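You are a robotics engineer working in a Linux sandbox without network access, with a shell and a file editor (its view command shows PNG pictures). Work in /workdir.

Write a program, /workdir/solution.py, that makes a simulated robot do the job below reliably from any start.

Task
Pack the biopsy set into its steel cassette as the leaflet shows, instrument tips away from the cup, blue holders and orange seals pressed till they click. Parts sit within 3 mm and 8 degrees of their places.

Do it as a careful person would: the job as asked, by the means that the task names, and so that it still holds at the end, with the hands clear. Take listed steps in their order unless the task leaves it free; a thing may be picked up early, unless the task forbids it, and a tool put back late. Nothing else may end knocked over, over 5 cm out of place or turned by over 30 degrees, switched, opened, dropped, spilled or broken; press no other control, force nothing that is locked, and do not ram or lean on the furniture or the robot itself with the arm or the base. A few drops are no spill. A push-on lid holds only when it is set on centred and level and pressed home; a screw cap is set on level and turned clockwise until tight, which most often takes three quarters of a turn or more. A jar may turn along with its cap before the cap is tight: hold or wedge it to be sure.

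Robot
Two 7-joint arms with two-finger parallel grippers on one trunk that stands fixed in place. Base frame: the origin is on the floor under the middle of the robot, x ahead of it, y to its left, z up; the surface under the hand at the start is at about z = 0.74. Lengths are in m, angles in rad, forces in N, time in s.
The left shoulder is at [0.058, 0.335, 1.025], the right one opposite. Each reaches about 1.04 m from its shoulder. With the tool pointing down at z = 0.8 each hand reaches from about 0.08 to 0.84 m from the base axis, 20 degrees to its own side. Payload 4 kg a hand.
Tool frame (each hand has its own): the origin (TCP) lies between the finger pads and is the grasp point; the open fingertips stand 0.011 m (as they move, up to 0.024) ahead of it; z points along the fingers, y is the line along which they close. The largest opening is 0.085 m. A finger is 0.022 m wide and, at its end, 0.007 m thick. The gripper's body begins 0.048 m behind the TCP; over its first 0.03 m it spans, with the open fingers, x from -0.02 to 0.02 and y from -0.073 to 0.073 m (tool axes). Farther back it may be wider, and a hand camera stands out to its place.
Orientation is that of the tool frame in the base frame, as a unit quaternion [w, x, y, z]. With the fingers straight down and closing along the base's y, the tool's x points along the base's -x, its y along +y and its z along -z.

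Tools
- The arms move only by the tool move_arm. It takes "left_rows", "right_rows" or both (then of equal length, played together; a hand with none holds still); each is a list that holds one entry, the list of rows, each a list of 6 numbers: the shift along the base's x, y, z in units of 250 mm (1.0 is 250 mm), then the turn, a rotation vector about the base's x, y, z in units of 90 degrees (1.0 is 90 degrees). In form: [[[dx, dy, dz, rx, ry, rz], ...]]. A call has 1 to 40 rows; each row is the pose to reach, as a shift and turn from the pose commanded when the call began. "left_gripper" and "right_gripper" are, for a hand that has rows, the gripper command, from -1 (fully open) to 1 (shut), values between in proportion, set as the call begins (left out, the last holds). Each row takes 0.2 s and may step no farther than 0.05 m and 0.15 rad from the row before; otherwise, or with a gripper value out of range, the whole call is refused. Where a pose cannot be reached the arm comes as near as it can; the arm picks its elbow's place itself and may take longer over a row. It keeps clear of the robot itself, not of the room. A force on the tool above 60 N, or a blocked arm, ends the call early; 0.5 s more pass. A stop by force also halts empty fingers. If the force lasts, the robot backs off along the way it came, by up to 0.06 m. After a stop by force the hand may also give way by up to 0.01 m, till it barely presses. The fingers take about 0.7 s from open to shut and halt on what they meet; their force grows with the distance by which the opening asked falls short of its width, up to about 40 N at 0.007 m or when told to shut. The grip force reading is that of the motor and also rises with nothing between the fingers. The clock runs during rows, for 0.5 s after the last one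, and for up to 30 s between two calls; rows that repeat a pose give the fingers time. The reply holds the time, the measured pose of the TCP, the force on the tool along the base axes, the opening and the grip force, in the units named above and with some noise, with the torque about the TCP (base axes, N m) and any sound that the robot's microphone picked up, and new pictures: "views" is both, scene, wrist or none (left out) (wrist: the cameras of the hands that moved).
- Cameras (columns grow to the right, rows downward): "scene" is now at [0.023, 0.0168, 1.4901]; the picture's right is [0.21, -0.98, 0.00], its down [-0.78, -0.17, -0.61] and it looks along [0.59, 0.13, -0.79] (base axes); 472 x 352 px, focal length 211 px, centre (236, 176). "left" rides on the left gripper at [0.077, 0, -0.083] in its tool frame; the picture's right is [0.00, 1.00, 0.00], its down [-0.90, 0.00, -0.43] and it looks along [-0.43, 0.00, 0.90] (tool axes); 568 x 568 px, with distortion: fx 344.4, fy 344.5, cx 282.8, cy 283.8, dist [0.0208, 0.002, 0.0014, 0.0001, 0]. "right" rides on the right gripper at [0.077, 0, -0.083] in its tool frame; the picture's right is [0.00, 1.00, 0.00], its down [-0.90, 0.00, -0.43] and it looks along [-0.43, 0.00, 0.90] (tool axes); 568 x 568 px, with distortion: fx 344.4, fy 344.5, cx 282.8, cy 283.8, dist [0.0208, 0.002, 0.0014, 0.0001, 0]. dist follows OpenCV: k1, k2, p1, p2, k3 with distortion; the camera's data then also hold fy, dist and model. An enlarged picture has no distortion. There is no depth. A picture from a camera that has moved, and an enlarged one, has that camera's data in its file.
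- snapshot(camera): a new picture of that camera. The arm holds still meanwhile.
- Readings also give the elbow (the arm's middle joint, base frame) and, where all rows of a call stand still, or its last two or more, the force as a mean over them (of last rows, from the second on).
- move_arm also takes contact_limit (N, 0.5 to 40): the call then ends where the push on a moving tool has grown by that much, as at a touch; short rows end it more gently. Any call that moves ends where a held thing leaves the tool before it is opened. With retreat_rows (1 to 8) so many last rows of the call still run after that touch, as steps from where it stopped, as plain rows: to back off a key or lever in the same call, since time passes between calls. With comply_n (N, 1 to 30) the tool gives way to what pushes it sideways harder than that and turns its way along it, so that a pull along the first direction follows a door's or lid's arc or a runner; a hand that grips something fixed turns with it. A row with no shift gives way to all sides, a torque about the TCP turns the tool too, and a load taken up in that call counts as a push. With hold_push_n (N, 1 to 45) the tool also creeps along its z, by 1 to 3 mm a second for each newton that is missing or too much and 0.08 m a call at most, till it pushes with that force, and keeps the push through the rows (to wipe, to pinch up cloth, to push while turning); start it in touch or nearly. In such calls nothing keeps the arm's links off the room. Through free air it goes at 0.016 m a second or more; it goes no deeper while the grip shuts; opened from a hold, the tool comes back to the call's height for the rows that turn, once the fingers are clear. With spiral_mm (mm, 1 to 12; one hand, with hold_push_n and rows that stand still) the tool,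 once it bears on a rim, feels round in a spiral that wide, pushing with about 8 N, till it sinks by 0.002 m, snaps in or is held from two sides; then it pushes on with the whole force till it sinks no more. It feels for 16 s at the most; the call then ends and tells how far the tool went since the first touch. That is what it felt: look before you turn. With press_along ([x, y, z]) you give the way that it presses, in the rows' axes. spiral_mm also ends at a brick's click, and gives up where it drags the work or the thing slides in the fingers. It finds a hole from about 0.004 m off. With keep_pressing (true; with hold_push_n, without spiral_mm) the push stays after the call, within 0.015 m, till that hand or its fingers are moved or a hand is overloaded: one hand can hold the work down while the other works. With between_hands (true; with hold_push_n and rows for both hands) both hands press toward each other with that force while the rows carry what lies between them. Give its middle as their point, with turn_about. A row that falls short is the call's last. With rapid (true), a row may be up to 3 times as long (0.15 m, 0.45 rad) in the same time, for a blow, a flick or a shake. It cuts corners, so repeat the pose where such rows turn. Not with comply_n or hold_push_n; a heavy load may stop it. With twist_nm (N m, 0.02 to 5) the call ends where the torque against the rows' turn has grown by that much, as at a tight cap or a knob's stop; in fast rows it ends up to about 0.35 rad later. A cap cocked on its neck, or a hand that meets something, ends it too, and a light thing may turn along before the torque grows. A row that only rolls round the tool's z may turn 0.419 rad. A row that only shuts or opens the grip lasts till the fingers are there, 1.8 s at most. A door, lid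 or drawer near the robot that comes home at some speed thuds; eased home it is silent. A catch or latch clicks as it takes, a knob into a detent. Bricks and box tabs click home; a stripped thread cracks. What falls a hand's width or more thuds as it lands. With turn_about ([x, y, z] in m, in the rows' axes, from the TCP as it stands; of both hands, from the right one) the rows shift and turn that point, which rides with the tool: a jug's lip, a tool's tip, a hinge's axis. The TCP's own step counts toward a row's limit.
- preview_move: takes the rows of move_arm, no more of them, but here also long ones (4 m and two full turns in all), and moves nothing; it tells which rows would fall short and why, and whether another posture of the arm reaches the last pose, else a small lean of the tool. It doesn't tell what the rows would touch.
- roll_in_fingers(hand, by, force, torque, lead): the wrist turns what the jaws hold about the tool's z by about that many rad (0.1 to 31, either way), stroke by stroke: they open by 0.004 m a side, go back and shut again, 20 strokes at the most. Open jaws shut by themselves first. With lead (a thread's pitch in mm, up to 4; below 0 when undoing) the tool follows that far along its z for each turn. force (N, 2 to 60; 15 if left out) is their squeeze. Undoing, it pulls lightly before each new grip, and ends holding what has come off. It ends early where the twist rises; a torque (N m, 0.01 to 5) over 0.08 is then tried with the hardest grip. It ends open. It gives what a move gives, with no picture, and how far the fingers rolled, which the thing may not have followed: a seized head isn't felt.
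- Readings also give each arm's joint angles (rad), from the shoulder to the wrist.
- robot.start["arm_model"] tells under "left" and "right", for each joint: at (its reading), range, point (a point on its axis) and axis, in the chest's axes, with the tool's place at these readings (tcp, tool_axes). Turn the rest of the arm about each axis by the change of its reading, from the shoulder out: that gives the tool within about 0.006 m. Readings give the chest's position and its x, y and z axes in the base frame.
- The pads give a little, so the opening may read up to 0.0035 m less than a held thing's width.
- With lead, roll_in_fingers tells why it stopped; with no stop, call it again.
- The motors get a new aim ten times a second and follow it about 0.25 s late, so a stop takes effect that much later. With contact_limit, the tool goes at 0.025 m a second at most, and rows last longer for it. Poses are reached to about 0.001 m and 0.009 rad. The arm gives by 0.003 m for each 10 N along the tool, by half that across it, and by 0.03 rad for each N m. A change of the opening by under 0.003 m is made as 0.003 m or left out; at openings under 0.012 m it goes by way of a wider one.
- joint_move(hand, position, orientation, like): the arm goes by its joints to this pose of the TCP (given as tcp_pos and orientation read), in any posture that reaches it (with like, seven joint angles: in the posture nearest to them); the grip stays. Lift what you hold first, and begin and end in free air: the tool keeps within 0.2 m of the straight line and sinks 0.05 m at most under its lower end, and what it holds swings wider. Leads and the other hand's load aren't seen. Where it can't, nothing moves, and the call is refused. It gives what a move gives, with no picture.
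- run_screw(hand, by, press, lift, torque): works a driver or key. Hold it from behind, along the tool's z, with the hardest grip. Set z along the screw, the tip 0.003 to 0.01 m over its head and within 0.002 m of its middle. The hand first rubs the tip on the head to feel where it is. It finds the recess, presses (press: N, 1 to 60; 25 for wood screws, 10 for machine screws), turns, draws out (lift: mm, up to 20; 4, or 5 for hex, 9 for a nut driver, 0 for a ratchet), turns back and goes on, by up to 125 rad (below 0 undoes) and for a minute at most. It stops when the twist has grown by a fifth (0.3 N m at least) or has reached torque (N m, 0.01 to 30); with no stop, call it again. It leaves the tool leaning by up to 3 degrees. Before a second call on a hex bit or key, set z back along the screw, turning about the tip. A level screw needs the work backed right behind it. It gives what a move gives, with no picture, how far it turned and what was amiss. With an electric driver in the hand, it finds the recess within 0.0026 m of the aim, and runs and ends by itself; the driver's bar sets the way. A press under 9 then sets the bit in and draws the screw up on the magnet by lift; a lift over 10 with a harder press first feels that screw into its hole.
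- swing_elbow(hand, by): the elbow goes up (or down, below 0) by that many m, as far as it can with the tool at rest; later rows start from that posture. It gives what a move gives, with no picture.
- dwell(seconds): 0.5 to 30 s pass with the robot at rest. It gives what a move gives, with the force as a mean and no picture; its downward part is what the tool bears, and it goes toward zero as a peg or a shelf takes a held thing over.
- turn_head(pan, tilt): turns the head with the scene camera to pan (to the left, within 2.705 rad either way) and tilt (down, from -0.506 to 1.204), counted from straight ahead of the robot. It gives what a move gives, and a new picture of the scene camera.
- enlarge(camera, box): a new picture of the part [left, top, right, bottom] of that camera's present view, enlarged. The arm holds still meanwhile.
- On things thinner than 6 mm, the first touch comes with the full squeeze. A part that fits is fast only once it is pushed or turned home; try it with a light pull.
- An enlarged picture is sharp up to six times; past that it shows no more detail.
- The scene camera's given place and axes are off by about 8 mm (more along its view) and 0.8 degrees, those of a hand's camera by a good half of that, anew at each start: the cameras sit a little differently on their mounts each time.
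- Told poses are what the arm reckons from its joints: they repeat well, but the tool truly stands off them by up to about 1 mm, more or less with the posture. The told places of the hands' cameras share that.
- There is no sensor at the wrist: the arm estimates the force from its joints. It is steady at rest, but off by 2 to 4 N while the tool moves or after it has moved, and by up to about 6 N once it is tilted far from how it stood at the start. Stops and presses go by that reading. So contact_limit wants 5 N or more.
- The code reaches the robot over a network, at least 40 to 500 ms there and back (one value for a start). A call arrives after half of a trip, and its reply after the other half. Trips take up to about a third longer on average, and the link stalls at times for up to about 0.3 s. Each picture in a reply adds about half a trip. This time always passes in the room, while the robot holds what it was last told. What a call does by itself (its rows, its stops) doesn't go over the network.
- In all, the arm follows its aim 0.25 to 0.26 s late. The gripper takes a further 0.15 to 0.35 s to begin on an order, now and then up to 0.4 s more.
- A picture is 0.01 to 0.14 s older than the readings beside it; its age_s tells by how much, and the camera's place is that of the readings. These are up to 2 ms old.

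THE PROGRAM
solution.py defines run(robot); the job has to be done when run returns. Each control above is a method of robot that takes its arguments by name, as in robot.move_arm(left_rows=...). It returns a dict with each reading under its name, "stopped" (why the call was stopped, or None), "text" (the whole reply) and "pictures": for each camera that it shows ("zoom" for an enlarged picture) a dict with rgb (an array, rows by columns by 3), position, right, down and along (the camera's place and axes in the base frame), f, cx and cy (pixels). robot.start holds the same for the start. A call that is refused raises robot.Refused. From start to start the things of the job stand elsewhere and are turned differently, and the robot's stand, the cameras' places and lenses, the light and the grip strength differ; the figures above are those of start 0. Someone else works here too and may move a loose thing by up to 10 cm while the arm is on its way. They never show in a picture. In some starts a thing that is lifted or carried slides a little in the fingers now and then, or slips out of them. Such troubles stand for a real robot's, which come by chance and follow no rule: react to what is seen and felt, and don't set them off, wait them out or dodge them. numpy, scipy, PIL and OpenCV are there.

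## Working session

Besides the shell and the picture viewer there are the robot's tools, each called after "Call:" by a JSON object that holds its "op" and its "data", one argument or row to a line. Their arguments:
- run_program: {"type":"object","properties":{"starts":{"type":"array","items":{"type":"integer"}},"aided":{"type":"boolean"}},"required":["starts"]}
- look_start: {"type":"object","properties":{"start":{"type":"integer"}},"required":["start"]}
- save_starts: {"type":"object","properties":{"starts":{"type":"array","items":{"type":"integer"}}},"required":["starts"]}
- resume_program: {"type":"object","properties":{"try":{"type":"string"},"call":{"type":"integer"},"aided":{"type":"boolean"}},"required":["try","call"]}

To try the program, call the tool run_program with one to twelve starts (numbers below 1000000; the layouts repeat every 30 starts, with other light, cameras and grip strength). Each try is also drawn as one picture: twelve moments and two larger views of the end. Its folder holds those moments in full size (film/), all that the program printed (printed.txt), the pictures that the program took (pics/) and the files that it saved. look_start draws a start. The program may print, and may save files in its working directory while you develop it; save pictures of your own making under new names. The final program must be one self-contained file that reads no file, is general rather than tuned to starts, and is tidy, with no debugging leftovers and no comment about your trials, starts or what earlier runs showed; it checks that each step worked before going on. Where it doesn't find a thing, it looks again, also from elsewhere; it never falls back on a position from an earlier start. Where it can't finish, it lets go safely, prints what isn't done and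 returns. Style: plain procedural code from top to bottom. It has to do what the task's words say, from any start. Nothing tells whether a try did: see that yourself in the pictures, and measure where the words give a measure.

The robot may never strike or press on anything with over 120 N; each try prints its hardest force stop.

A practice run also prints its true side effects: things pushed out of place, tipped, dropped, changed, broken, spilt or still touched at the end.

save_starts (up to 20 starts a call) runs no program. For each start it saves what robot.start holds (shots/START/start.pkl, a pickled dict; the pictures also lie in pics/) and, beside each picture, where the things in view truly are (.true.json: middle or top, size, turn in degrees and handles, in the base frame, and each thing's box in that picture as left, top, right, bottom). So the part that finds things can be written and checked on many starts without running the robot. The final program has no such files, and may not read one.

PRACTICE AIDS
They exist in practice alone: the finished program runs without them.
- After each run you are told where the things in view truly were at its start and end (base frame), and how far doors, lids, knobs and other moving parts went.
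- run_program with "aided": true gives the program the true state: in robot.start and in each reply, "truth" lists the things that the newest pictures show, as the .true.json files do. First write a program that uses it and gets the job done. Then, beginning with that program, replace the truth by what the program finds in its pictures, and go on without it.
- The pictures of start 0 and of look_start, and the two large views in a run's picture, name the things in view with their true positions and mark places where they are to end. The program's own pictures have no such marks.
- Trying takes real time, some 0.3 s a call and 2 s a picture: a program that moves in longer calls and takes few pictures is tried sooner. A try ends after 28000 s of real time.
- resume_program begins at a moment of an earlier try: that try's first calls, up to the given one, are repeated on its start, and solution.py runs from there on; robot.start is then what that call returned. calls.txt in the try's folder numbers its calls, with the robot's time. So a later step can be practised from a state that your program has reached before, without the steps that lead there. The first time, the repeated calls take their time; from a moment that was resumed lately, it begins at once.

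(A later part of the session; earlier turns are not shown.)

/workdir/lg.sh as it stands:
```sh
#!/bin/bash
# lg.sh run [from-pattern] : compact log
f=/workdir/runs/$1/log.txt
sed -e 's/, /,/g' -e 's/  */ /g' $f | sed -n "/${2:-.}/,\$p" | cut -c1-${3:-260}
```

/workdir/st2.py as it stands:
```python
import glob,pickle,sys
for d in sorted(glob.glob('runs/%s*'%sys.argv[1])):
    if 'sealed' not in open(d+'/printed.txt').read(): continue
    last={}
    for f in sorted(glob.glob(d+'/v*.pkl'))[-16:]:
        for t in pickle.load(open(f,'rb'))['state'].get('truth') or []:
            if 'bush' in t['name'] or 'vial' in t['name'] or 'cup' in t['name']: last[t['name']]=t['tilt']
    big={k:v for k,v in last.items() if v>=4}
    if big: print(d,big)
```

Call:
{"op": "run_program", "data": {
  "starts": [11,41,63,40,49,45,43,70,71,72,73,74],
  "aided": true
}}

```text
start 11: the program ran to its end; ended at 1455 s after 957 calls; force stops 0; side effects: none; picture: runs/024_start11/film.png
truly, at the start (base frame, m): ball probe middle [0.518, 0.204, 0.765], turned 180.0 degrees; blunt obturator middle [0.518, 0.272, 0.765], turned 180.0 degrees; tissue tamper middle [0.518, 0.17, 0.765], turned 180.0 degrees; depth gauge middle [0.517, 0.239, 0.765], turned -180.0 degrees; white guide bush middle [0.699, -0.296, 0.754], turned -116.0 degrees; black guide bush middle [0.655, -0.307, 0.746], turned -13.0 degrees; pink guide bush middle [0.705, -0.171, 0.762], turned -41.0 degrees; small steel cup middle [0.581, -0.271, 0.762], turned -2.0 degrees; steam indicator vial middle [0.48, -0.323, 0.756], turned 107.0 degrees; cassette lid middle [0.502, 0.0, 0.766], turned -90.0 degrees; notched silicone bar middle [0.576, 0.394, 0.746], turned 118.0 degrees;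 notched silicone bar middle [0.393, 0.131, 0.746], turned -2.0 degrees; silicone guide block middle [0.695, -0.255, 0.755], turned -90.0 degrees; tamper seal middle [0.663, -0.33, 0.748], turned 91.0 degrees; tamper seal middle [0.792, -0.224, 0.748], turned -4.0 degrees; biopsy set board middle [0.585, 0.0, 0.755], turned -90.0 degrees
truly, at the end (base frame, m): ball probe middle [0.518, 0.204, 0.765], turned 180.0 degrees; blunt obturator middle [0.517, 0.272, 0.765], turned -180.0 degrees; tissue tamper middle [0.518, 0.17, 0.765], turned 180.0 degrees; depth gauge middle [0.518, 0.238, 0.765], turned -180.0 degrees; pink guide bush middle [0.706, -0.172, 0.762], turned -41.0 degrees; small steel cup middle [0.582, -0.271, 0.762], turned -3.0 degrees; steam indicator vial middle [0.48, -0.323, 0.756], turned 107.0 degrees; cassette lid middle [0.503, 0.0, 0.766], turned -90.0 degrees; notched silicone bar middle [0.666, 0.076, 0.763], turned 90.0 degrees; notched silicone bar middle [0.393, 0.131, 0.746], turned -2.0 degrees; silicone guide block middle [0.643, -0.088, 0.76], turned -90.0 degrees; tamper seal middle [0.792, -0.224, 0.748], turned -4.0 degrees
Stopped, bar: it is not in its place
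Not done: bar, bar, purple gauge, green tamper, yellow obturator, red probe, white bush, black bush, pink bush, vial, cup, lid, seal, seal

start 41: the program ran to its end; ended at 1444 s after 835 calls; force stops 0; side effects: none; picture: runs/024_start41/film.png
truly, at the start (base frame, m): ball probe middle [0.518, 0.204, 0.765], turned 180.0 degrees; blunt obturator middle [0.518, 0.272, 0.765], turned 180.0 degrees; tissue tamper middle [0.518, 0.17, 0.765], turned 180.0 degrees; depth gauge middle [0.517, 0.239, 0.765], turned -180.0 degrees; white guide bush middle [0.699, -0.296, 0.754], turned -116.0 degrees; black guide bush middle [0.655, -0.307, 0.746], turned -13.0 degrees; pink guide bush middle [0.705, -0.171, 0.762], turned -41.0 degrees; small steel cup middle [0.581, -0.271, 0.762], turned -2.0 degrees; steam indicator vial middle [0.48, -0.323, 0.756], turned 107.0 degrees; cassette lid middle [0.502, 0.0, 0.766], turned -90.0 degrees; notched silicone bar middle [0.576, 0.394, 0.746], turned 118.0 degrees; notched silicone bar middle [0.393, 0.131, 0.746], turned -2.0 degrees; silicone guide block middle [0.695, -0.255, 0.755], turned -90.0 degrees; tamper seal middle [0.663, -0.33, 0.748], turned 91.0 degrees; tamper seal middle [0.792, -0.224, 0.748], turned -4.0 degrees; biopsy set board middle [0.585, 0.0, 0.755], turned -90.0 degrees
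truly, at the end (base frame, m): ball probe middle [0.62, 0.045, 0.769], turned -90.0 degrees; blunt obturator middle [0.65, 0.043, 0.769], turned -90.0 degrees; tissue tamper middle [0.68, 0.044, 0.769], turned -91.0 degrees; depth gauge middle [0.711, 0.044, 0.769], turned -90.0 degrees; white guide bush middle [0.615, -0.086, 0.771], turned -113.0 degrees; black guide bush middle [0.64, -0.086, 0.771], turned -5.0 degrees; pink guide bush middle [0.666, -0.085, 0.771], turned -54.0 degrees; small steel cup middle [0.707, -0.074, 0.766], turned -49.0 degrees; steam indicator vial middle [0.645, -0.049, 0.768], turned 46.0 degrees; cassette lid middle [0.665, 0.001, 0.798], turned -90.0 degrees; notched silicone bar middle [0.666, 0.078, 0.764], turned 90.0 degrees; notched silicone bar middle [0.665, -0.006, 0.764], turned 90.0 degrees; silicone guide block middle [0.641, -0.086, 0.76], turned -90.0 degrees; tamper seal middle [0.664, -0.13, 0.8], turned 27.0 degrees
The set is packed and sealed.

start 63: the program ran to its end; ended at 1451 s after 771 calls; force stops 0; side effects: none; picture: runs/024_start63/film.png
truly, at the start (base frame, m): ball probe middle [0.518, 0.204, 0.765], turned 180.0 degrees; blunt obturator middle [0.518, 0.272, 0.765], turned 180.0 degrees; tissue tamper middle [0.518, 0.17, 0.765], turned 180.0 degrees; depth gauge middle [0.517, 0.239, 0.765], turned -180.0 degrees; white guide bush middle [0.655, -0.22, 0.762], turned -35.0 degrees; black guide bush middle [0.69, -0.297, 0.754], turned 59.0 degrees; pink guide bush middle [0.404, -0.171, 0.754], turned -131.0 degrees; small steel cup middle [0.723, -0.177, 0.762], turned 75.0 degrees; steam indicator vial middle [0.4, -0.026, 0.756], turned -43.0 degrees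; cassette lid middle [0.502, 0.0, 0.766], turned -90.0 degrees; notched silicone bar middle [0.389, 0.154, 0.746], turned -8.0 degrees; notched silicone bar middle [0.657, 0.301, 0.753], turned 90.0 degrees; silicone guide block middle [0.695, -0.255, 0.755], turned -90.0 degrees; tamper seal middle [0.545, -0.33, 0.748], turned 43.0 degrees; tamper seal middle [0.565, -0.379, 0.748], turned 127.0 degrees; biopsy set board middle [0.585, 0.0, 0.755], turned -90.0 degrees
truly, at the end (base frame, m): ball probe middle [0.621, 0.043, 0.769], turned -90.0 degrees; blunt obturator middle [0.651, 0.044, 0.769], turned -90.0 degrees; tissue tamper middle [0.68, 0.045, 0.769], turned -90.0 degrees; depth gauge middle [0.711, 0.044, 0.769], turned -90.0 degrees; white guide bush middle [0.616, -0.086, 0.771], turned -52.0 degrees; black guide bush middle [0.641, -0.086, 0.771], turned 80.0 degrees; pink guide bush middle [0.666, -0.086, 0.771], turned 127.0 degrees; small steel cup middle [0.708, -0.073, 0.766], turned 74.0 degrees; steam indicator vial middle [0.646, -0.049, 0.768], turned 33.0 degrees; cassette lid middle [0.666, 0.001, 0.798], turned -90.0 degrees; notched silicone bar middle [0.666, 0.078, 0.764], turned 90.0 degrees; notched silicone bar middle [0.666, -0.006, 0.764], turned 90.0 degrees; silicone guide block middle [0.642, -0.086, 0.76], turned -90.0 degrees; tamper seal middle [0.666, -0.13, 0.8], turned 105.0 degrees
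The set is packed and sealed.

start 40: the program ran to its end; ended at 1171 s after 729 calls; force stops 0; side effects: none; picture: runs/024_start40/film.png
truly, at the start (base frame, m): ball probe middle [0.568, 0.154, 0.765], turned 180.0 degrees; blunt obturator middle [0.568, 0.222, 0.765], turned 180.0 degrees; tissue tamper middle [0.568, 0.12, 0.765], turned 180.0 degrees; depth gauge middle [0.567, 0.189, 0.765], turned -180.0 degrees; white guide bush middle [0.67, -0.357, 0.746], turned 172.0 degrees; black guide bush middle [0.739, -0.349, 0.754], turned 119.0 degrees; pink guide bush middle [0.449, -0.098, 0.754], turned -158.0 degrees; small steel cup middle [0.554, -0.385, 0.754], turned -64.0 degrees; steam indicator vial middle [0.5, -0.375, 0.756], turned -141.0 degrees; cassette lid middle [0.552, -0.05, 0.766], turned -90.0 degrees; notched silicone bar middle [0.794, 0.212, 0.754], turned -54.0 degrees; notched silicone bar middle [0.632, 0.283, 0.746], turned 104.0 degrees; silicone guide block middle [0.722, -0.273, 0.755], turned -36.0 degrees; tamper seal middle [0.785, -0.23, 0.756], turned 170.0 degrees; tamper seal middle [0.432, -0.209, 0.748], turned 27.0 degrees; biopsy set board middle [0.635, -0.05, 0.755], turned -90.0 degrees
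truly, at the end (base frame, m): ball probe middle [0.67, -0.006, 0.769], turned -90.0 degrees; blunt obturator middle [0.701, -0.006, 0.769], turned -90.0 degrees; tissue tamper middle [0.731, -0.005, 0.769], turned -90.0 degrees; depth gauge middle [0.761, -0.005, 0.769], turned -90.0 degrees; white guide bush middle [0.667, -0.136, 0.771], turned -7.0 degrees; black guide bush middle [0.691, -0.135, 0.771], turned 127.0 degrees; pink guide bush middle [0.717, -0.135, 0.771], turned 127.0 degrees; small steel cup middle [0.758, -0.123, 0.766], turned -109.0 degrees; steam indicator vial middle [0.695, -0.1, 0.768], turned 177.0 degrees; cassette lid middle [0.716, -0.049, 0.798], turned -90.0 degrees; notched silicone bar middle [0.716, -0.056, 0.764], turned 90.0 degrees; notched silicone bar middle [0.716, 0.028, 0.764], turned 90.0 degrees; silicone guide block middle [0.692, -0.136, 0.76], turned -90.0 degrees; tamper seal middle [0.716, -0.18, 0.8], turned 132.0 degrees
The set is packed and sealed.

start 49: the program ran to its end; ended at 1315 s after 710 calls; force stops 0; side effects: none; picture: runs/024_start49/film.png
truly, at the start (base frame, m): ball probe middle [0.518, 0.204, 0.765], turned 180.0 degrees; blunt obturator middle [0.518, 0.272, 0.765], turned 180.0 degrees; tissue tamper middle [0.518, 0.17, 0.765], turned 180.0 degrees; depth gauge middle [0.517, 0.239, 0.765], turned -180.0 degrees; white guide bush middle [0.61, -0.225, 0.762], turned -90.0 degrees; black guide bush middle [0.61, -0.265, 0.762], turned -90.0 degrees; pink guide bush middle [0.755, -0.391, 0.754], turned 130.0 degrees; small steel cup middle [0.735, -0.341, 0.754], turned -18.0 degrees; steam indicator vial middle [0.386, 0.084, 0.756], turned 76.0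 degrees; cassette lid middle [0.502, 0.0, 0.766], turned -90.0 degrees; notched silicone bar middle [0.765, 0.263, 0.753], turned 0.0 degrees; notched silicone bar middle [0.547, 0.362, 0.746], turned 58.0 degrees; silicone guide block middle [0.678, -0.227, 0.755], turned 126.0 degrees; tamper seal middle [0.423, -0.321, 0.748], turned -82.0 degrees; tamper seal middle [0.645, -0.334, 0.748], turned 141.0 degrees; biopsy set board middle [0.585, 0.0, 0.755], turned -90.0 degrees
truly, at the end (base frame, m): ball probe middle [0.62, 0.045, 0.769], turned -90.0 degrees; blunt obturator middle [0.649, 0.043, 0.769], turned -90.0 degrees; tissue tamper middle [0.679, 0.044, 0.769], turned -90.0 degrees; depth gauge middle [0.71, 0.044, 0.769], turned -90.0 degrees; white guide bush middle [0.615, -0.086, 0.771], turned -112.0 degrees; black guide bush middle [0.639, -0.086, 0.771], turned -99.0 degrees; pink guide bush middle [0.665, -0.086, 0.771], turned 128.0 degrees; small steel cup middle [0.707, -0.074, 0.766], turned -2.0 degrees; steam indicator vial middle [0.644, -0.05, 0.768], turned 62.0 degrees; cassette lid middle [0.664, 0.0, 0.798], turned -90.0 degrees; notched silicone bar middle [0.665, 0.078, 0.764], turned -90.0 degrees; notched silicone bar middle [0.664, -0.006, 0.764], turned 90.0 degrees; silicone guide block middle [0.64, -0.086, 0.76], turned 90.0 degrees; tamper seal middle [0.664, -0.13, 0.8], turned 159.0 degrees
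The set is packed and sealed.

start 45: the program ran to its end; ended at 1153 s after 744 calls; force stops 0; side effects: none; picture: runs/024_start45/film.png
truly, at the start (base frame, m): ball probe middle [0.518, 0.204, 0.765], turned 180.0 degrees; blunt obturator middle [0.518, 0.272, 0.765], turned 180.0 degrees; tissue tamper middle [0.518, 0.17, 0.765], turned 180.0 degrees; depth gauge middle [0.517, 0.239, 0.765], turned -180.0 degrees; white guide bush middle [0.713, -0.339, 0.754], turned -69.0 degrees; black guide bush middle [0.674, -0.244, 0.762], turned -149.0 degrees; pink guide bush middle [0.781, -0.212, 0.746], turned -93.0 degrees; small steel cup middle [0.583, -0.383, 0.754], turned -42.0 degrees; steam indicator vial middle [0.485, -0.331, 0.756], turned 98.0 degrees; cassette lid middle [0.502, 0.0, 0.766], turned -90.0 degrees; notched silicone bar middle [0.707, 0.291, 0.754], turned 79.0 degrees; notched silicone bar middle [0.639, 0.408, 0.746], turned -119.0 degrees; silicone guide block middle [0.723, -0.274, 0.755], turned -17.0 degrees; tamper seal middle [0.427, -0.337, 0.748], turned -145.0 degrees; tamper seal middle [0.631, -0.167, 0.756], turned 58.0 degrees; biopsy set board middle [0.585, 0.0, 0.755], turned -90.0 degrees
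truly, at the end (base frame, m): ball probe middle [0.62, 0.044, 0.769], turned -90.0 degrees; blunt obturator middle [0.651, 0.045, 0.769], turned -90.0 degrees; tissue tamper middle [0.68, 0.044, 0.769], turned -90.0 degrees; depth gauge middle [0.71, 0.044, 0.769], turned -90.0 degrees; white guide bush middle [0.615, -0.086, 0.771], turned -67.0 degrees; pink guide bush middle [0.665, -0.086, 0.771], turned 36.0 degrees; small steel cup middle [0.707, -0.074, 0.766], turned -73.0 degrees; steam indicator vial middle [0.644, -0.05, 0.768], turned 37.0 degrees; cassette lid middle [0.665, 0.001, 0.798], turned -90.0 degrees; notched silicone bar middle [0.665, 0.078, 0.764], turned 90.0 degrees; notched silicone bar middle [0.665, -0.006, 0.764], turned 90.0 degrees; silicone guide block middle [0.64, -0.086, 0.76], turned -90.0 degrees; tamper seal middle [0.664, -0.13, 0.8], turned -110.0 degrees
The set is packed and sealed.

start 43: the program ran to its end; ended at 1243 s after 785 calls; force stops 0; side effects: none; picture: runs/024_start43/film.png
truly, at the start (base frame, m): ball probe middle [0.568, 0.154, 0.765], turned 180.0 degrees; blunt obturator middle [0.568, 0.222, 0.765], turned 180.0 degrees; tissue tamper middle [0.568, 0.12, 0.765], turned 180.0 degrees; depth gauge middle [0.567, 0.189, 0.765], turned -180.0 degrees; white guide bush middle [0.66, -0.275, 0.762], turned -90.0 degrees; black guide bush middle [0.66, -0.315, 0.762], turned -90.0 degrees; pink guide bush middle [0.503, -0.384, 0.754], turned -177.0 degrees; small steel cup middle [0.467, -0.337, 0.762], turned -90.0 degrees; steam indicator vial middle [0.542, -0.384, 0.756], turned -107.0 degrees; cassette lid middle [0.552, -0.05, 0.766], turned -90.0 degrees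; notched silicone bar middle [0.714, 0.288, 0.746], turned 88.0 degrees; notched silicone bar middle [0.737, 0.163, 0.754], turned -95.0 degrees; silicone guide block middle [0.724, -0.329, 0.755], turned -128.0 degrees; tamper seal middle [0.432, 0.003, 0.748], turned 140.0 degrees; tamper seal middle [0.622, -0.33, 0.756], turned -115.0 degrees; biopsy set board middle [0.635, -0.05, 0.755], turned -90.0 degrees
truly, at the end (base frame, m): ball probe middle [0.67, -0.005, 0.769], turned -90.0 degrees; blunt obturator middle [0.7, -0.007, 0.769], turned -90.0 degrees; tissue tamper middle [0.73, -0.007, 0.769], turned -90.0 degrees; depth gauge middle [0.761, -0.006, 0.769], turned -90.0 degrees; white guide bush middle [0.665, -0.136, 0.771], turned -91.0 degrees; black guide bush middle [0.691, -0.135, 0.771], turned -76.0 degrees; pink guide bush middle [0.715, -0.136, 0.771], turned 128.0 degrees; small steel cup middle [0.757, -0.124, 0.766], turned 0.0 degrees; cassette lid middle [0.714, -0.05, 0.798], turned -90.0 degrees; notched silicone bar middle [0.715, 0.028, 0.764], turned -90.0 degrees; notched silicone bar middle [0.715, -0.056, 0.764], turned 90.0 degrees; silicone guide block middle [0.691, -0.136, 0.76], turned -90.0 degrees; tamper seal middle [0.716, 0.08, 0.8], turned 128.0 degrees; tamper seal middle [0.714, -0.18, 0.8], turned -97.0 degrees
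The set is packed and sealed.

start 70: the program ran to its end; ended at 1274 s after 746 calls; force stops 0; side effects: none; picture: runs/024_start70/film.png
truly, at the start (base frame, m): ball probe middle [0.568, 0.154, 0.765], turned 180.0 degrees; blunt obturator middle [0.568, 0.222, 0.765], turned 180.0 degrees; tissue tamper middle [0.568, 0.12, 0.765], turned 180.0 degrees; depth gauge middle [0.567, 0.189, 0.765], turned -180.0 degrees; white guide bush middle [0.67, -0.357, 0.746], turned 172.0 degrees; black guide bush middle [0.739, -0.349, 0.754], turned 119.0 degrees; pink guide bush middle [0.449, -0.098, 0.754], turned -158.0 degrees; small steel cup middle [0.554, -0.385, 0.754], turned -64.0 degrees; steam indicator vial middle [0.5, -0.375, 0.756], turned -141.0 degrees; cassette lid middle [0.552, -0.05, 0.766], turned -90.0 degrees; notched silicone bar middle [0.794, 0.212, 0.754], turned -54.0 degrees; notched silicone bar middle [0.632, 0.283, 0.746], turned 104.0 degrees; silicone guide block middle [0.722, -0.273, 0.755], turned -36.0 degrees; tamper seal middle [0.785, -0.23, 0.756], turned 170.0 degrees; tamper seal middle [0.432, -0.209, 0.748], turned 27.0 degrees; biopsy set board middle [0.635, -0.05, 0.755], turned -90.0 degrees
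truly, at the end (base frame, m): ball probe middle [0.671, -0.005, 0.769], turned -90.0 degrees; blunt obturator middle [0.701, -0.006, 0.769], turned -90.0 degrees; tissue tamper middle [0.731, -0.005, 0.769], turned -90.0 degrees; depth gauge middle [0.761, -0.006, 0.769], turned -90.0 degrees; white guide bush middle [0.666, -0.136, 0.771], turned 20.0 degrees; black guide bush middle [0.691, -0.136, 0.771], turned 128.0 degrees; pink guide bush middle [0.716, -0.136, 0.771], turned 129.0 degrees; small steel cup middle [0.758, -0.123, 0.766], turned -109.0 degrees; steam indicator vial middle [0.696, -0.099, 0.768], turned 176.0 degrees; cassette lid middle [0.715, -0.049, 0.798], turned -90.0 degrees; notched silicone bar middle [0.715, -0.056, 0.764], turned 90.0 degrees; notched silicone bar middle [0.715, 0.028, 0.764], turned 90.0 degrees; silicone guide block middle [0.691, -0.136, 0.76], turned -90.0 degrees; tamper seal middle [0.715, -0.18, 0.8], turned -80.0 degrees
The set is packed and sealed.

start 71: the program ran to its end; ended at 1215 s after 749 calls; force stops 0; side effects: none; picture: runs/024_start71/film.png
truly, at the start (base frame, m): ball probe middle [0.518, 0.204, 0.765], turned 180.0 degrees; blunt obturator middle [0.518, 0.272, 0.765], turned 180.0 degrees; tissue tamper middle [0.518, 0.17, 0.765], turned 180.0 degrees; depth gauge middle [0.517, 0.239, 0.765], turned -180.0 degrees; white guide bush middle [0.699, -0.296, 0.754], turned -116.0 degrees; black guide bush middle [0.655, -0.307, 0.746], turned -13.0 degrees; pink guide bush middle [0.705, -0.171, 0.762], turned -41.0 degrees; small steel cup middle [0.581, -0.271, 0.762], turned -2.0 degrees; steam indicator vial middle [0.48, -0.323, 0.756], turned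 107.0 degrees; cassette lid middle [0.502, 0.0, 0.766], turned -90.0 degrees; notched silicone bar middle [0.576, 0.394, 0.746], turned 118.0 degrees; notched silicone bar middle [0.393, 0.131, 0.746], turned -2.0 degrees; silicone guide block middle [0.695, -0.255, 0.755], turned -90.0 degrees; tamper seal middle [0.663, -0.33, 0.748], turned 91.0 degrees; tamper seal middle [0.792, -0.224, 0.748], turned -4.0 degrees; biopsy set board middle [0.585, 0.0, 0.755], turned -90.0 degrees
truly, at the end (base frame, m): ball probe middle [0.62, 0.044, 0.769], turned -90.0 degrees; blunt obturator middle [0.65, 0.045, 0.769], turned -90.0 degrees; tissue tamper middle [0.68, 0.043, 0.769], turned -90.0 degrees; depth gauge middle [0.711, 0.043, 0.769], turned -90.0 degrees; white guide bush middle [0.615, -0.086, 0.771], turned -112.0 degrees; black guide bush middle [0.64, -0.086, 0.771], turned -9.0 degrees; pink guide bush middle [0.665, -0.086, 0.771], turned -52.0 degrees; small steel cup middle [0.707, -0.074, 0.766], turned -48.0 degrees; steam indicator vial middle [0.645, -0.05, 0.768], turned 46.0 degrees; cassette lid middle [0.664, 0.0, 0.798], turned -90.0 degrees; notched silicone bar middle [0.665, 0.078, 0.764], turned 90.0 degrees; notched silicone bar middle [0.665, -0.006, 0.764], turned 90.0 degrees; silicone guide block middle [0.64, -0.086, 0.76], turned -90.0 degrees; tamper seal middle [0.664, -0.13, 0.8], turned 25.0 degrees
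The set is packed and sealed.

start 72: the program ran to its end; ended at 1118 s after 729 calls; force stops 0; side effects: none; picture: runs/024_start72/film.png
truly, at the start (base frame, m): ball probe middle [0.517, 0.104, 0.765], turned 180.0 degrees; blunt obturator middle [0.517, 0.172, 0.765], turned -180.0 degrees; tissue tamper middle [0.517, 0.07, 0.765], turned -180.0 degrees; depth gauge middle [0.517, 0.139, 0.765], turned 180.0 degrees; white guide bush middle [0.638, -0.324, 0.762], turned 105.0 degrees; black guide bush middle [0.619, -0.383, 0.762], turned 6.0 degrees; pink guide bush middle [0.398, -0.115, 0.754], turned 41.0 degrees; small steel cup middle [0.696, -0.406, 0.758], turned 116.0 degrees; steam indicator vial middle [0.48, -0.385, 0.764], turned -125.0 degrees; cassette lid middle [0.502, -0.1, 0.766], turned -90.0 degrees; notched silicone bar middle [0.449, 0.254, 0.746], turned 62.0 degrees; notched silicone bar middle [0.704, 0.208, 0.752], turned 90.0 degrees; silicone guide block middle [0.695, -0.355, 0.755], turned -90.0 degrees; tamper seal middle [0.805, -0.392, 0.748], turned -107.0 degrees; tamper seal middle [0.5, -0.43, 0.748], turned -158.0 degrees; biopsy set board middle [0.585, -0.1, 0.755], turned -90.0 degrees
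truly, at the end (base frame, m): ball probe middle [0.62, -0.055, 0.769], turned -90.0 degrees; blunt obturator middle [0.65, -0.056, 0.769], turned -90.0 degrees; tissue tamper middle [0.68, -0.056, 0.769], turned -90.0 degrees; depth gauge middle [0.71, -0.056, 0.769], turned -90.0 degrees; white guide bush middle [0.615, -0.185, 0.771], turned 110.0 degrees; black guide bush middle [0.64, -0.185, 0.771], turned 34.0 degrees; pink guide bush middle [0.664, -0.186, 0.771], turned -53.0 degrees; small steel cup middle [0.707, -0.173, 0.766], turned 159.0 degrees; steam indicator vial middle [0.645, -0.149, 0.768], turned 175.0 degrees; cassette lid middle [0.664, -0.1, 0.798], turned -90.0 degrees; notched silicone bar middle [0.665, -0.105, 0.764], turned 90.0 degrees; notched silicone bar middle [0.665, -0.021, 0.764], turned 90.0 degrees; silicone guide block middle [0.64, -0.185, 0.76], turned -90.0 degrees; tamper seal middle [0.664, -0.229, 0.8], turned -52.0 degrees
The set is packed and sealed.

start 73: the program ran to its end; ended at 1110 s after 703 calls; force stops 0; side effects: none; picture: runs/024_start73/film.png
truly, at the start (base frame, m): ball probe middle [0.568, 0.154, 0.765], turned 180.0 degrees; blunt obturator middle [0.568, 0.222, 0.765], turned 180.0 degrees; tissue tamper middle [0.568, 0.12, 0.765], turned 180.0 degrees; depth gauge middle [0.567, 0.189, 0.765], turned -180.0 degrees; white guide bush middle [0.66, -0.275, 0.762], turned -90.0 degrees; black guide bush middle [0.66, -0.315, 0.762], turned -90.0 degrees; pink guide bush middle [0.503, -0.384, 0.754], turned -177.0 degrees; small steel cup middle [0.467, -0.337, 0.762], turned -90.0 degrees; steam indicator vial middle [0.542, -0.384, 0.756], turned -107.0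 degrees; cassette lid middle [0.552, -0.05, 0.766], turned -90.0 degrees; notched silicone bar middle [0.714, 0.288, 0.746], turned 88.0 degrees; notched silicone bar middle [0.737, 0.163, 0.754], turned -95.0 degrees; silicone guide block middle [0.724, -0.329, 0.755], turned -128.0 degrees; tamper seal middle [0.432, 0.003, 0.748], turned 140.0 degrees; tamper seal middle [0.622, -0.33, 0.756], turned -115.0 degrees; biopsy set board middle [0.635, -0.05, 0.755], turned -90.0 degrees
truly, at the end (base frame, m): ball probe middle [0.67, -0.006, 0.769], turned -90.0 degrees; blunt obturator middle [0.7, -0.006, 0.769], turned -90.0 degrees; tissue tamper middle [0.729, -0.006, 0.769], turned -90.0 degrees; depth gauge middle [0.76, -0.007, 0.769], turned -90.0 degrees; white guide bush middle [0.665, -0.136, 0.771], turned -89.0 degrees; black guide bush middle [0.69, -0.135, 0.771], turned -71.0 degrees; pink guide bush middle [0.716, -0.136, 0.771], turned 127.0 degrees; small steel cup middle [0.757, -0.124, 0.766], turned -1.0 degrees; steam indicator vial middle [0.694, -0.1, 0.768], turned -152.0 degrees; cassette lid middle [0.715, -0.05, 0.798], turned -90.0 degrees; notched silicone bar middle [0.715, 0.028, 0.764], turned -90.0 degrees; notched silicone bar middle [0.715, -0.056, 0.764], turned 90.0 degrees; silicone guide block middle [0.69, -0.136, 0.76], turned -90.0 degrees; tamper seal middle [0.715, 0.08, 0.8], turned 78.0 degrees; tamper seal middle [0.714, -0.18, 0.8], turned -99.0 degrees
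The set is packed and sealed.

start 74: the program ran to its end; ended at 1541 s after 812 calls; force stops 0; side effects: none; picture: runs/024_start74/film.png
truly, at the start (base frame, m): ball probe middle [0.468, 0.254, 0.765], turned 180.0 degrees; blunt obturator middle [0.468, 0.322, 0.765], turned 180.0 degrees; tissue tamper middle [0.468, 0.22, 0.765], turned 180.0 degrees; depth gauge middle [0.467, 0.289, 0.765], turned -180.0 degrees; white guide bush middle [0.579, -0.184, 0.762], turned -122.0 degrees; black guide bush middle [0.56, -0.215, 0.762], turned -90.0 degrees; pink guide bush middle [0.625, -0.299, 0.754], turned -141.0 degrees; small steel cup middle [0.678, -0.301, 0.754], turned -44.0 degrees; steam indicator vial middle [0.561, -0.333, 0.756], turned 92.0 degrees; cassette lid middle [0.452, 0.05, 0.766], turned -90.0 degrees; notched silicone bar middle [0.607, 0.386, 0.75], turned 69.0 degrees; notched silicone bar middle [0.625, 0.25, 0.759], turned -90.0 degrees; silicone guide block middle [0.645, -0.205, 0.755], turned -90.0 degrees; tamper seal middle [0.333, -0.046, 0.748], turned 42.0 degrees; tamper seal middle [0.505, -0.21, 0.756], turned 160.0 degrees; biopsy set board middle [0.535, 0.05, 0.755], turned -90.0 degrees
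truly, at the end (base frame, m): ball probe middle [0.57, 0.092, 0.769], turned -90.0 degrees; blunt obturator middle [0.599, 0.092, 0.769], turned -90.0 degrees; tissue tamper middle [0.63, 0.091, 0.769], turned -91.0 degrees; depth gauge middle [0.66, 0.092, 0.769], turned -91.0 degrees; white guide bush middle [0.565, -0.037, 0.771], turned -139.0 degrees; pink guide bush middle [0.614, -0.038, 0.771], turned -140.0 degrees; small steel cup middle [0.657, -0.025, 0.766], turned 15.0 degrees; steam indicator vial middle [0.594, 0.0, 0.768], turned 76.0 degrees; cassette lid middle [0.615, 0.048, 0.798], turned -90.0 degrees; notched silicone bar middle [0.614, 0.043, 0.764], turned 90.0 degrees; notched silicone bar middle [0.615, 0.127, 0.764], turned -90.0 degrees; silicone guide block middle [0.59, -0.037, 0.76], turned -91.0 degrees; tamper seal middle [0.615, 0.179, 0.8], turned -14.0 degrees; tamper seal middle [0.614, -0.081, 0.8], turned 170.0 degrees
The set is packed and sealed.
```

```bash
cd /workdir; cp -r src src_024; python3 sm.py 024 | grep -v "spirals" | cut -c1-260 | awk '/024_start11/{s=1} /024_start40/{s=0} {if(!s || n++<14) print}'; python3 st2.py 024
```

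```text
== runs/024_start11 Stopped, bar: it is not in its place
Not done: bar, bar, purple gauge, green tamper, yellow obturator, red probe, white bush, black bush, pink bush, vial, cup, lid, seal, seal
238.4 l [580.9,231.4,845.1] [-14.7,-5.3,26.1] w 0.0 29.8 stopped in row 7 (left hand): the held thing left the tool; the commanded pose is now the measured one
238.4 LOST bar
238.4 TROUBLE bar it slipped out of the fingers
245.8 examine bar 0.44/0 0.44/1 [577.4,302.7,747.1] [-8.3,-7.4,155.7] T [2.1,2.9,0.5] tilt 167 (est 8.0)
394.9 TROUBLE bar it is not in its place
525.9 TROUBLE bar it is not in its place
660.6 TROUBLE bar it is not in its place
795.8 TROUBLE bar it is not in its place
924.0 TROUBLE bar it is not in its place
1053.7 TROUBLE bar it is not in its place
1188.5 TROUBLE bar it is not in its place
1209.1 last look bar 0.75 0.94 [0.1,-0.0,-0.0] [0.0,0.0,-0.1] T [1.7,-0.9,1.8] tilt 180 (est 0.0)
== runs/024_start40 The set is packed and sealed.
351.9 last look bar 0.85 0.83 [-0.5,-2.4,-0.6] [0.1,0.0,-0.0] T [-0.4,-1.4,-0.3] tilt 30 (est 30.4)
652.4 plan white bush 6.85 86 | take right g18 1.9 | place right g18 1.9 | take right g12 0.0 | seat right g12 0.1
  tops: bar -1.4>-1.4; white -1.2>-1.2; black -1.2>-1.2; pink -1.5>-1.5
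== runs/024_start41 The set is packed and sealed.
312.4 plan bar 8.88 293 | take left g38 5.7 | meeting left g38 0.0 | take right g6 0.0 | seat right g6 0.1
336.0 in hand bar 0.36 [0.4,0.1,2.1] [0.1,-1.2,-0.1] T [-0.1,2.4,1.8] tilt 18 (est 30.1)
570.6 r [504.7,268.2,816.3] [12.2,-15.9,-1.8] w 0.0 30.7 stopped in row 4 (right hand): the held thing left the tool; the commanded pose is now the measured one
570.6 LOST yellow obturator
570.6 TROUBLE yellow obturator it slipped out of the fingers
795.9 plan black bush 16.77 383 | take right g21 6.2 | place right g21 2.7 | take left g16 1.1 | place left g16 0.7 | take right g12 0.0 | seat right g12 0.0
853.1 plan black bush 4.94 79 | take left g16 1.1 | place left g16 0.7 | take right g12 0.0 | seat right g12 0.0
955.0 CHECK black bush 0.82 [1.9,1.2,3.3] [-1.7,6.3,-0.0] T [0.3,-0.7,0.4] tilt 7 (est 6.6)
1288.7 r [658.9,-191.2,844.3] [-2.4,-15.0,-10.1] w 0.0 30.6 stops so far: 1 stopped in row 9 (right hand): the held thing left the tool; the commanded pose is now the measured one
1288.7 LOST seal
1288.7 TROUBLE seal it slipped out of the fingers
  tops: bar -0.9>-0.9; white -0.9>-0.9; black 2.3>-1.0; black -0.9>-0.9; pink 2.5>-0.6; seal 0.8>0.3
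== runs/024_start43 The set is packed and sealed.
1140.6 CHECK seal 0.95 [-0.0,-0.4,1.9] [0.1,0.0,0.2] T [-0.5,-0.4,0.4] tilt 0 (est 0.1)
1222.2 CHECK seal 0.90 [0.4,-0.0,1.9] [-0.2,0.1,0.9] T [-0.1,0.2,0.0] tilt 0 (est 0.2)
  tops: block 0.8>0.3; bar 0.8>0.4; white 0.1>0.1; black 3.3>0.5; pink 2.6>0.5; seal 0.6>0.2; seal 1.2>0.9
== runs/024_start45 The set is packed and sealed.
727.2 plan pink bush 12.83 434 | take right g20 2.5 | place right g20 2.4 | take right g16 1.1 | place right g16 0.7 | take right g12 0.0 | seat right g12 0.0
766.3 plan pink bush 4.99 91 | take right g16 1.2 | place right g16 0.7 | take right g12 0.0 | seat right g12 0.0
  tops: white -0.2>-0.2; black -0.4>-0.4; pink 1.0>-0.0
== runs/024_start49 The set is packed and sealed.
932.1 CHECK pink bush 0.88 [2.1,0.7,2.3] [-2.2,5.3,-0.0] T [-0.1,-1.5,0.4] tilt 7 (est 5.7)
1237.0 CHECK seal 0.95 [0.2,-0.2,2.0] [0.3,0.2,0.0] T [0.1,0.4,-0.5] tilt 0 (est 0.3)
  tops: white -0.9>-0.9; black -1.1>-1.1; pink 1.6>-1.0; seal 1.9>0.9
== runs/024_start63 The set is packed and sealed.
411.1 TROUBLE bar the fingers missed it
421.8 examine bar 0.02/0 0.05/1 [648.2,302.2,746.9] [42.9,56.6,63.6] T [-29.2,-71.0,5.5] tilt 90 (est 66.9)
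  tops: bar 0.2>-0.5; white -0.9>-0.9; black -0.9>-0.9; black -0.8>-0.8; black -0.9>-0.9; pink -0.8>-0.8
== runs/024_start70 The set is packed and sealed.
703.4 plan white bush 6.78 87 | take right g18 1.8 | place right g18 1.9 | take right g12 0.0 | seat right g12 0.1
  tops: block 0.4>-0.2; white -0.2>-0.2; black -0.6>-0.6; pink -0.9>-0.9
== runs/024_start71 The set is packed and sealed.
317.8 plan bar 9.07 299 | take left g38 5.9 | meeting left g38 0.0 | take right g6 0.0 | seat right g6 0.1
342.8 in hand bar 0.36 [0.7,-0.0,2.2] [-0.0,-0.9,-0.2] T [-0.0,2.7,1.3] tilt 18 (est 29.9)
707.6 plan black bush 16.24 384 | take right g21 5.7 | place right g21 2.7 | take left g16 1.1 | place left g16 0.7 | take right g12 0.0 | seat right g12 0.0
766.5 plan black bush 5.04 80 | take left g16 1.3 | place left g16 0.7 | take right g12 0.0 | seat right g12 0.0
774.5 last look black bush 0.72 0.39 [-0.0,2.3,-0.3] [-0.1,0.0,-0.3] T [0.5,3.5,0.7] tilt 90 (est 86.1)
  tops: bar 0.7>0.2; white -0.7>-0.7; black -0.7>-0.7; pink 2.7>-0.1
== runs/024_start72 The set is packed and sealed.
724.8 CHECK black bush 0.81 [1.8,0.6,2.6] [0.2,6.3,0.1] T [-0.2,0.5,-0.5] tilt 6 (est 6.3)
805.9 CHECK pink bush 0.86 [2.5,0.8,3.6] [-2.3,7.0,-0.2] T [-0.4,0.1,-0.4] tilt 8 (est 7.4)
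1042.8 CHECK seal 0.89 [0.1,-0.1,2.2] [0.4,0.6,0.6] T [0.0,1.0,0.6] tilt 0 (est 0.7)
  tops: bar 0.4>-0.6; white 1.0>-0.5; black 2.1>-0.6; pink 2.6>-0.7; seal 1.2>0.5
== runs/024_start73 The set is packed and sealed.
  tops: white -1.3>-1.3; black 1.3>-0.6; black -0.6>-0.6; pink 2.7>-0.4
== runs/024_start74 The set is packed and sealed.
320.8 l [599.0,295.3,829.8] [-21.0,11.4,43.4] w 0.0 32.1 stopped in row 5 (left hand): the held thing left the tool; the commanded pose is now the measured one
320.8 LOST bar
320.8 TROUBLE bar it slipped out of the fingers
910.9 CHECK black bush 0.79 [-1.5,-1.0,-0.3] [3.7,-3.5,0.0] T [-0.5,-0.7,-1.0] tilt 6 (est 5.1)
1119.3 in hand cup 0.50 [-0.1,-0.0,-1.6] [0.1,-0.6,0.0] T [1.5,0.3,3.6] tilt 3 (est 0.4)
1195.4 TROUBLE cup it does not go in
1195.4 plan cup 0.07 1 | place right g13 0.1
1448.1 last look seal 0.11 0.00 [0.7,0.4,0.0] [0.0,-0.0,0.0] T [53.6,-0.3,0.8] tilt 0 (est 0.0)
1448.1 TROUBLE seal it is no longer there
1464.0 examine seal 0.01/0 0.01/1 [495.8,-205.7,757.4] [15.9,33.2,2.1] T [49.4,2.2,8.2] tilt 0 (est 36.8)
  tops: bar 0.5>-0.0; white -0.4>-0.4; black 4.8>-0.3; black -0.2>-0.2; pink -0.5>-0.5
runs/024_start43 {'black guide bush': 5}
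runs/024_start49 {'white guide bush': 4, 'black guide bush': 4}
runs/024_start63 {'white guide bush': 4, 'black guide bush': 4, 'pink guide bush': 4}
runs/024_start70 {'pink guide bush': 5}
```

```bash
cd /workdir && ./lg.sh 024_start11 "STEP bar" 200 | sed -n '/in hand/,$p' | grep -v "photo" | sed -n '14,75p'
```

```text
 304.6 67 INSERTED bar 0.3 clicks 0
 305.6 67 l [655.4,77.6,788.8] [-0.6,-25.5,-0.0] err [-0.7,0.8,-0.3] F [0.8,0.9,0.1] w 0.012 37.7
 306.8 67 l [655.7,77.7,790.0] [-0.6,-25.5,-0.0] err [-0.4,0.9,0.9] F [0.7,0.5,-0.3] w 0.0161 0.1
 308.3 67 l [655.7,78.7,835.5] [-0.6,-25.5,0.1] err [0.0,1.0,0.5] F [-0.5,-0.2,-2.1] w 0.0161 0.1
 310.4 67 l [553.4,55.9,875.3] [-4.4,-17.7,-29.2] err [-0.3,-0.1,-0.2] F [0.9,-2.6,0.1] w 0.0848 0.0
 313.8 67 l [656.1,153.0,874.7] [-2.7,-17.9,-17.1] err [0.6,0.3,-0.8] F [-0.9,-1.3,0.2] w 0.0848 0.0
 315.1 67 cassette 70 70 [-0.09,-0.32,-0.19,-0.07]
 315.1 67 cassette 67 64 [0.17,0.64,0.3,0.07]
 315.1 67 CHECK bar 0.55 [0.1,-0.0,-0.0] [-1.7,0.0,0.0] TRUE est-true [1.4,-0.2,0.8] yaw 90.0 tilt 180 (est 1.7)
 317.6 67 l [672.1,75.0,824.9] [-2.0,-9.7,-23.0] err [-0.5,-0.5,-1.0] F [0.7,-2.0,0.1] w 0.0 29.7
 318.8 67 l [672.4,74.8,814.6] [-2.0,-9.7,-23.0] err [-0.2,-0.7,-0.3] F [0.4,-2.0,-1.2] w 0.0 29.7
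 320.0 67 l [672.4,75.9,814.7] [-2.0,-9.7,-22.9] err [-0.3,-0.1,-0.3] F [0.7,-2.4,-0.8] w 0.0 29.5
 321.3 67 l [672.5,74.8,814.7] [-2.0,-9.7,-23.0] err [-0.3,-0.9,-0.4] F [0.7,-1.6,-1.0] w 0.0 29.5
 322.5 67 l [672.4,75.9,814.7] [-1.8,-10.3,-22.9] err [-0.4,-0.3,-0.5] F [0.5,-1.4,-0.1] w 0.0 29.9
 324.6 67 l [672.5,75.8,800.9] [-1.8,-10.2,-23.0] err [-0.3,-0.4,3.5] F [-0.1,-1.1,1.8] w 0.0 29.8 stopped in row 7 (left hand): the force on the tool changed by as much as was asked; the commanded po
 325.9 67 l [672.5,75.8,800.8] [-1.8,-10.3,-22.9] err [0.8,-0.1,3.9] F [-2.0,-0.2,6.8] w 0.0 28.2
 327.1 67 l [672.4,75.8,800.8] [-1.8,-10.6,-22.9] err [2.1,-0.4,7.9] F [-1.1,0.3,11.2] w 0.0 27.7
 328.3 67 l [672.3,75.8,800.8] [-1.8,-10.9,-22.9] err [3.4,-0.8,11.9] F [-1.2,-0.1,15.6] w 0.0 27.9
 329.6 67 l [672.3,75.7,800.8] [-1.8,-11.1,-22.9] err [4.7,-1.2,15.9] F [-1.8,0.7,20.4] w 0.0 27.9
 330.8 67 l [672.1,75.8,800.8] [-2.0,-11.4,-22.9] err [5.8,-1.6,19.9] F [-0.9,0.1,24.7] w 0.0 27.6
 330.8 67 on top -0.1 load 25
 333.0 67 l [671.6,75.7,800.7] [-2.0,-12.4,-22.9] err [10.7,-3.1,38.4] F [-2.9,1.6,46.5] w 0.0 27.8
 333.0 67 PRESSED ON TOP bar -0.2 False
 335.0 67 l [671.7,75.7,840.8] [-1.8,-12.6,-22.9] err [0.1,0.0,0.1] F [1.1,-1.3,-0.3] w 0.0 29.7
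 337.0 67 l [553.5,55.9,875.4] [-4.9,-17.7,-29.2] err [-0.3,-0.4,-0.2] F [-0.5,-1.3,-1.4] w 0.0852 0.2
 340.6 67 l [655.5,153.2,875.1] [-2.7,-17.7,-16.7] err [-0.1,0.2,-0.5] F [-1.2,-1.1,0.7] w 0.0852 0.1
 341.9 68 cassette 69 69 [0.18,-0.68,-0.33,-0.09]
 341.9 68 cassette 64 64 [-0.25,0.21,0.43,0.07]
 341.9 68 CHECK bar 0.55 [-0.3,-0.0,-0.1] [-1.8,0.0,-0.0] TRUE est-true [0.9,-0.7,0.8] yaw 90.0 tilt 180 (est 1.8)
 344.8 68 l [672.3,75.4,825.2] [-2.1,-9.8,-23.0] err [0.2,0.3,-0.8] F [0.5,-0.4,1.7] w 0.0 30.4
 346.1 68 l [671.5,74.7,814.5] [-2.1,-9.8,-23.0] err [-0.6,-0.4,-0.5] F [1.2,-0.4,1.7] w 0.0 30.6
 347.3 68 l [671.6,74.7,814.5] [-2.1,-9.8,-23.0] err [-0.8,-0.6,-0.7] F [1.3,-0.3,1.6] w 0.0 30.6
 348.5 68 l [672.8,75.0,815.6] [-2.1,-9.8,-23.0] err [0.1,-0.5,0.1] F [0.5,-0.7,0.5] w 0.0 30.7
 349.7 68 l [672.8,75.0,815.7] [-2.1,-9.8,-23.0] err [0.5,-0.6,0.6] F [0.5,-0.7,0.5] w 0.0 30.9
 352.0 68 l [672.1,75.4,800.7] [-2.1,-9.8,-23.0] err [-0.2,-0.2,4.3] F [-0.7,-1.0,1.9] w 0.0 30.7 stopped in row 8 (left hand): the force on the tool changed by as much as was asked; the commanded pos
 353.2 68 l [672.1,75.3,800.7] [-2.1,-9.8,-23.0] err [0.7,-0.1,4.0] F [-2.7,-0.1,6.9] w 0.0 27.2
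 354.4 68 l [671.9,75.3,800.7] [-2.1,-10.2,-23.0] err [1.9,-0.3,8.0] F [-1.7,0.4,11.2] w 0.0 27.9
 355.6 68 l [671.9,75.4,800.7] [-2.2,-10.4,-23.0] err [3.1,-0.6,12.0] F [-2.0,-0.1,15.9] w 0.0 27.6
 356.9 68 l [671.8,75.3,800.6] [-2.2,-10.5,-23.0] err [4.2,-0.9,15.9] F [-2.6,0.7,20.8] w 0.0 27.9
 358.1 68 l [671.8,75.3,800.6] [-2.1,-10.7,-22.9] err [5.4,-1.3,19.9] F [-3.3,1.4,25.6] w 0.0 28.1
 358.1 68 on top -0.4 load 25
 361.0 68 l [671.6,75.7,801.1] [-2.2,-11.7,-23.0] err [11.1,-2.2,41.7] F [-1.1,-0.9,1.9] w 0.0 29.4 stops so far: 1 stopped in row 9 (left hand): the arm was blocked; the commanded pose is now the mea
 361.0 68 PRESSED ON TOP bar 0.1 False
 362.4 68 l [672.4,75.4,840.6] [-2.2,-12.0,-23.0] err [0.8,-0.3,-0.5] F [-0.8,0.6,-2.0] w 0.0 30.5 stops so far: 1
 364.3 68 l [552.9,55.8,875.1] [-4.7,-17.5,-29.4] err [-0.9,-0.1,-0.6] F [1.7,-0.4,0.6] w 0.0852 0.2 stops so far: 1
 367.7 68 l [655.9,152.5,874.6] [-2.8,-17.7,-16.9] err [0.3,-0.1,-1.1] F [0.2,-1.3,-1.3] w 0.0852 0.0 stops so far: 1
 369.1 68 cassette 69 69 [0.18,-0.48,-0.42,-0.09]
 369.1 68 cassette 71 71 [0.11,0.4,0.26,0.03]
 369.1 69 CHECK bar 0.55 [-0.2,-0.0,-0.0] [-1.6,-0.0,0.0] TRUE est-true [1.4,-0.8,0.7] yaw 90.0 tilt 180 (est 1.6)
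 371.6 69 l [672.0,74.4,825.0] [-2.0,-9.7,-22.9] err [-0.6,-0.5,-0.8] F [-1.0,-2.5,-1.1] w 0.0 30.5 stops so far: 1
 372.8 69 l [672.1,74.7,813.6] [-2.0,-9.7,-22.9] err [-0.5,-0.2,-1.2] F [-0.4,-0.4,1.6] w 0.0 31.0 stops so far: 1
 374.0 69 l [673.0,74.9,814.9] [-2.0,-9.7,-22.9] err [0.2,-0.1,-0.6] F [-1.1,-0.8,-0.3] w 0.0 30.9 stops so far: 1
 375.2 69 l [672.9,74.9,815.0] [-2.0,-9.7,-22.9] err [0.3,-0.2,-0.5] F [-1.1,-0.8,-0.3] w 0.0 30.9 stops so far: 1
 377.6 69 l [672.6,74.7,800.8] [-2.0,-9.7,-22.9] err [0.0,-0.4,3.5] F [0.0,-1.0,0.7] w 0.0 27.6 stops so far: 1 stopped in row 8 (left hand): the force on the tool changed by as much as was asked; the
 378.8 69 l [672.6,74.7,800.7] [-2.0,-9.7,-22.9] err [0.6,-0.2,3.9] F [-1.9,-0.1,5.7] w 0.0 27.5 stops so far: 1
 380.1 69 l [672.6,74.7,800.7] [-2.0,-9.9,-22.9] err [1.7,-0.7,7.9] F [-2.0,-0.5,10.1] w 0.0 28.1 stops so far: 1
 381.3 69 l [672.5,74.7,800.7] [-2.0,-10.3,-22.8] err [2.8,-1.2,11.9] F [-1.1,0.1,14.2] w 0.0 27.7 stops so far: 1
 382.5 69 l [672.4,74.8,800.7] [-2.1,-10.4,-22.9] err [3.8,-1.6,15.9] F [-1.3,0.0,18.9] w 0.0 28.4 stops so far: 1
 383.7 69 l [672.4,74.8,800.7] [-2.1,-10.6,-22.8] err [4.8,-2.1,19.9] F [-1.9,0.8,23.7] w 0.0 27.6 stops so far: 1
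 383.7 69 on top -0.1 load 24
 386.9 69 l [672.5,74.9,801.0] [-2.2,-11.7,-22.8] err [11.2,-4.6,45.9] F [-1.5,0.2,1.3] w 0.0 27.6 stops so far: 2 stopped in row 10 (left hand): the arm was blocked; the commanded pose is now the mea
 386.9 69 PRESSED ON TOP bar 0.2 False
```

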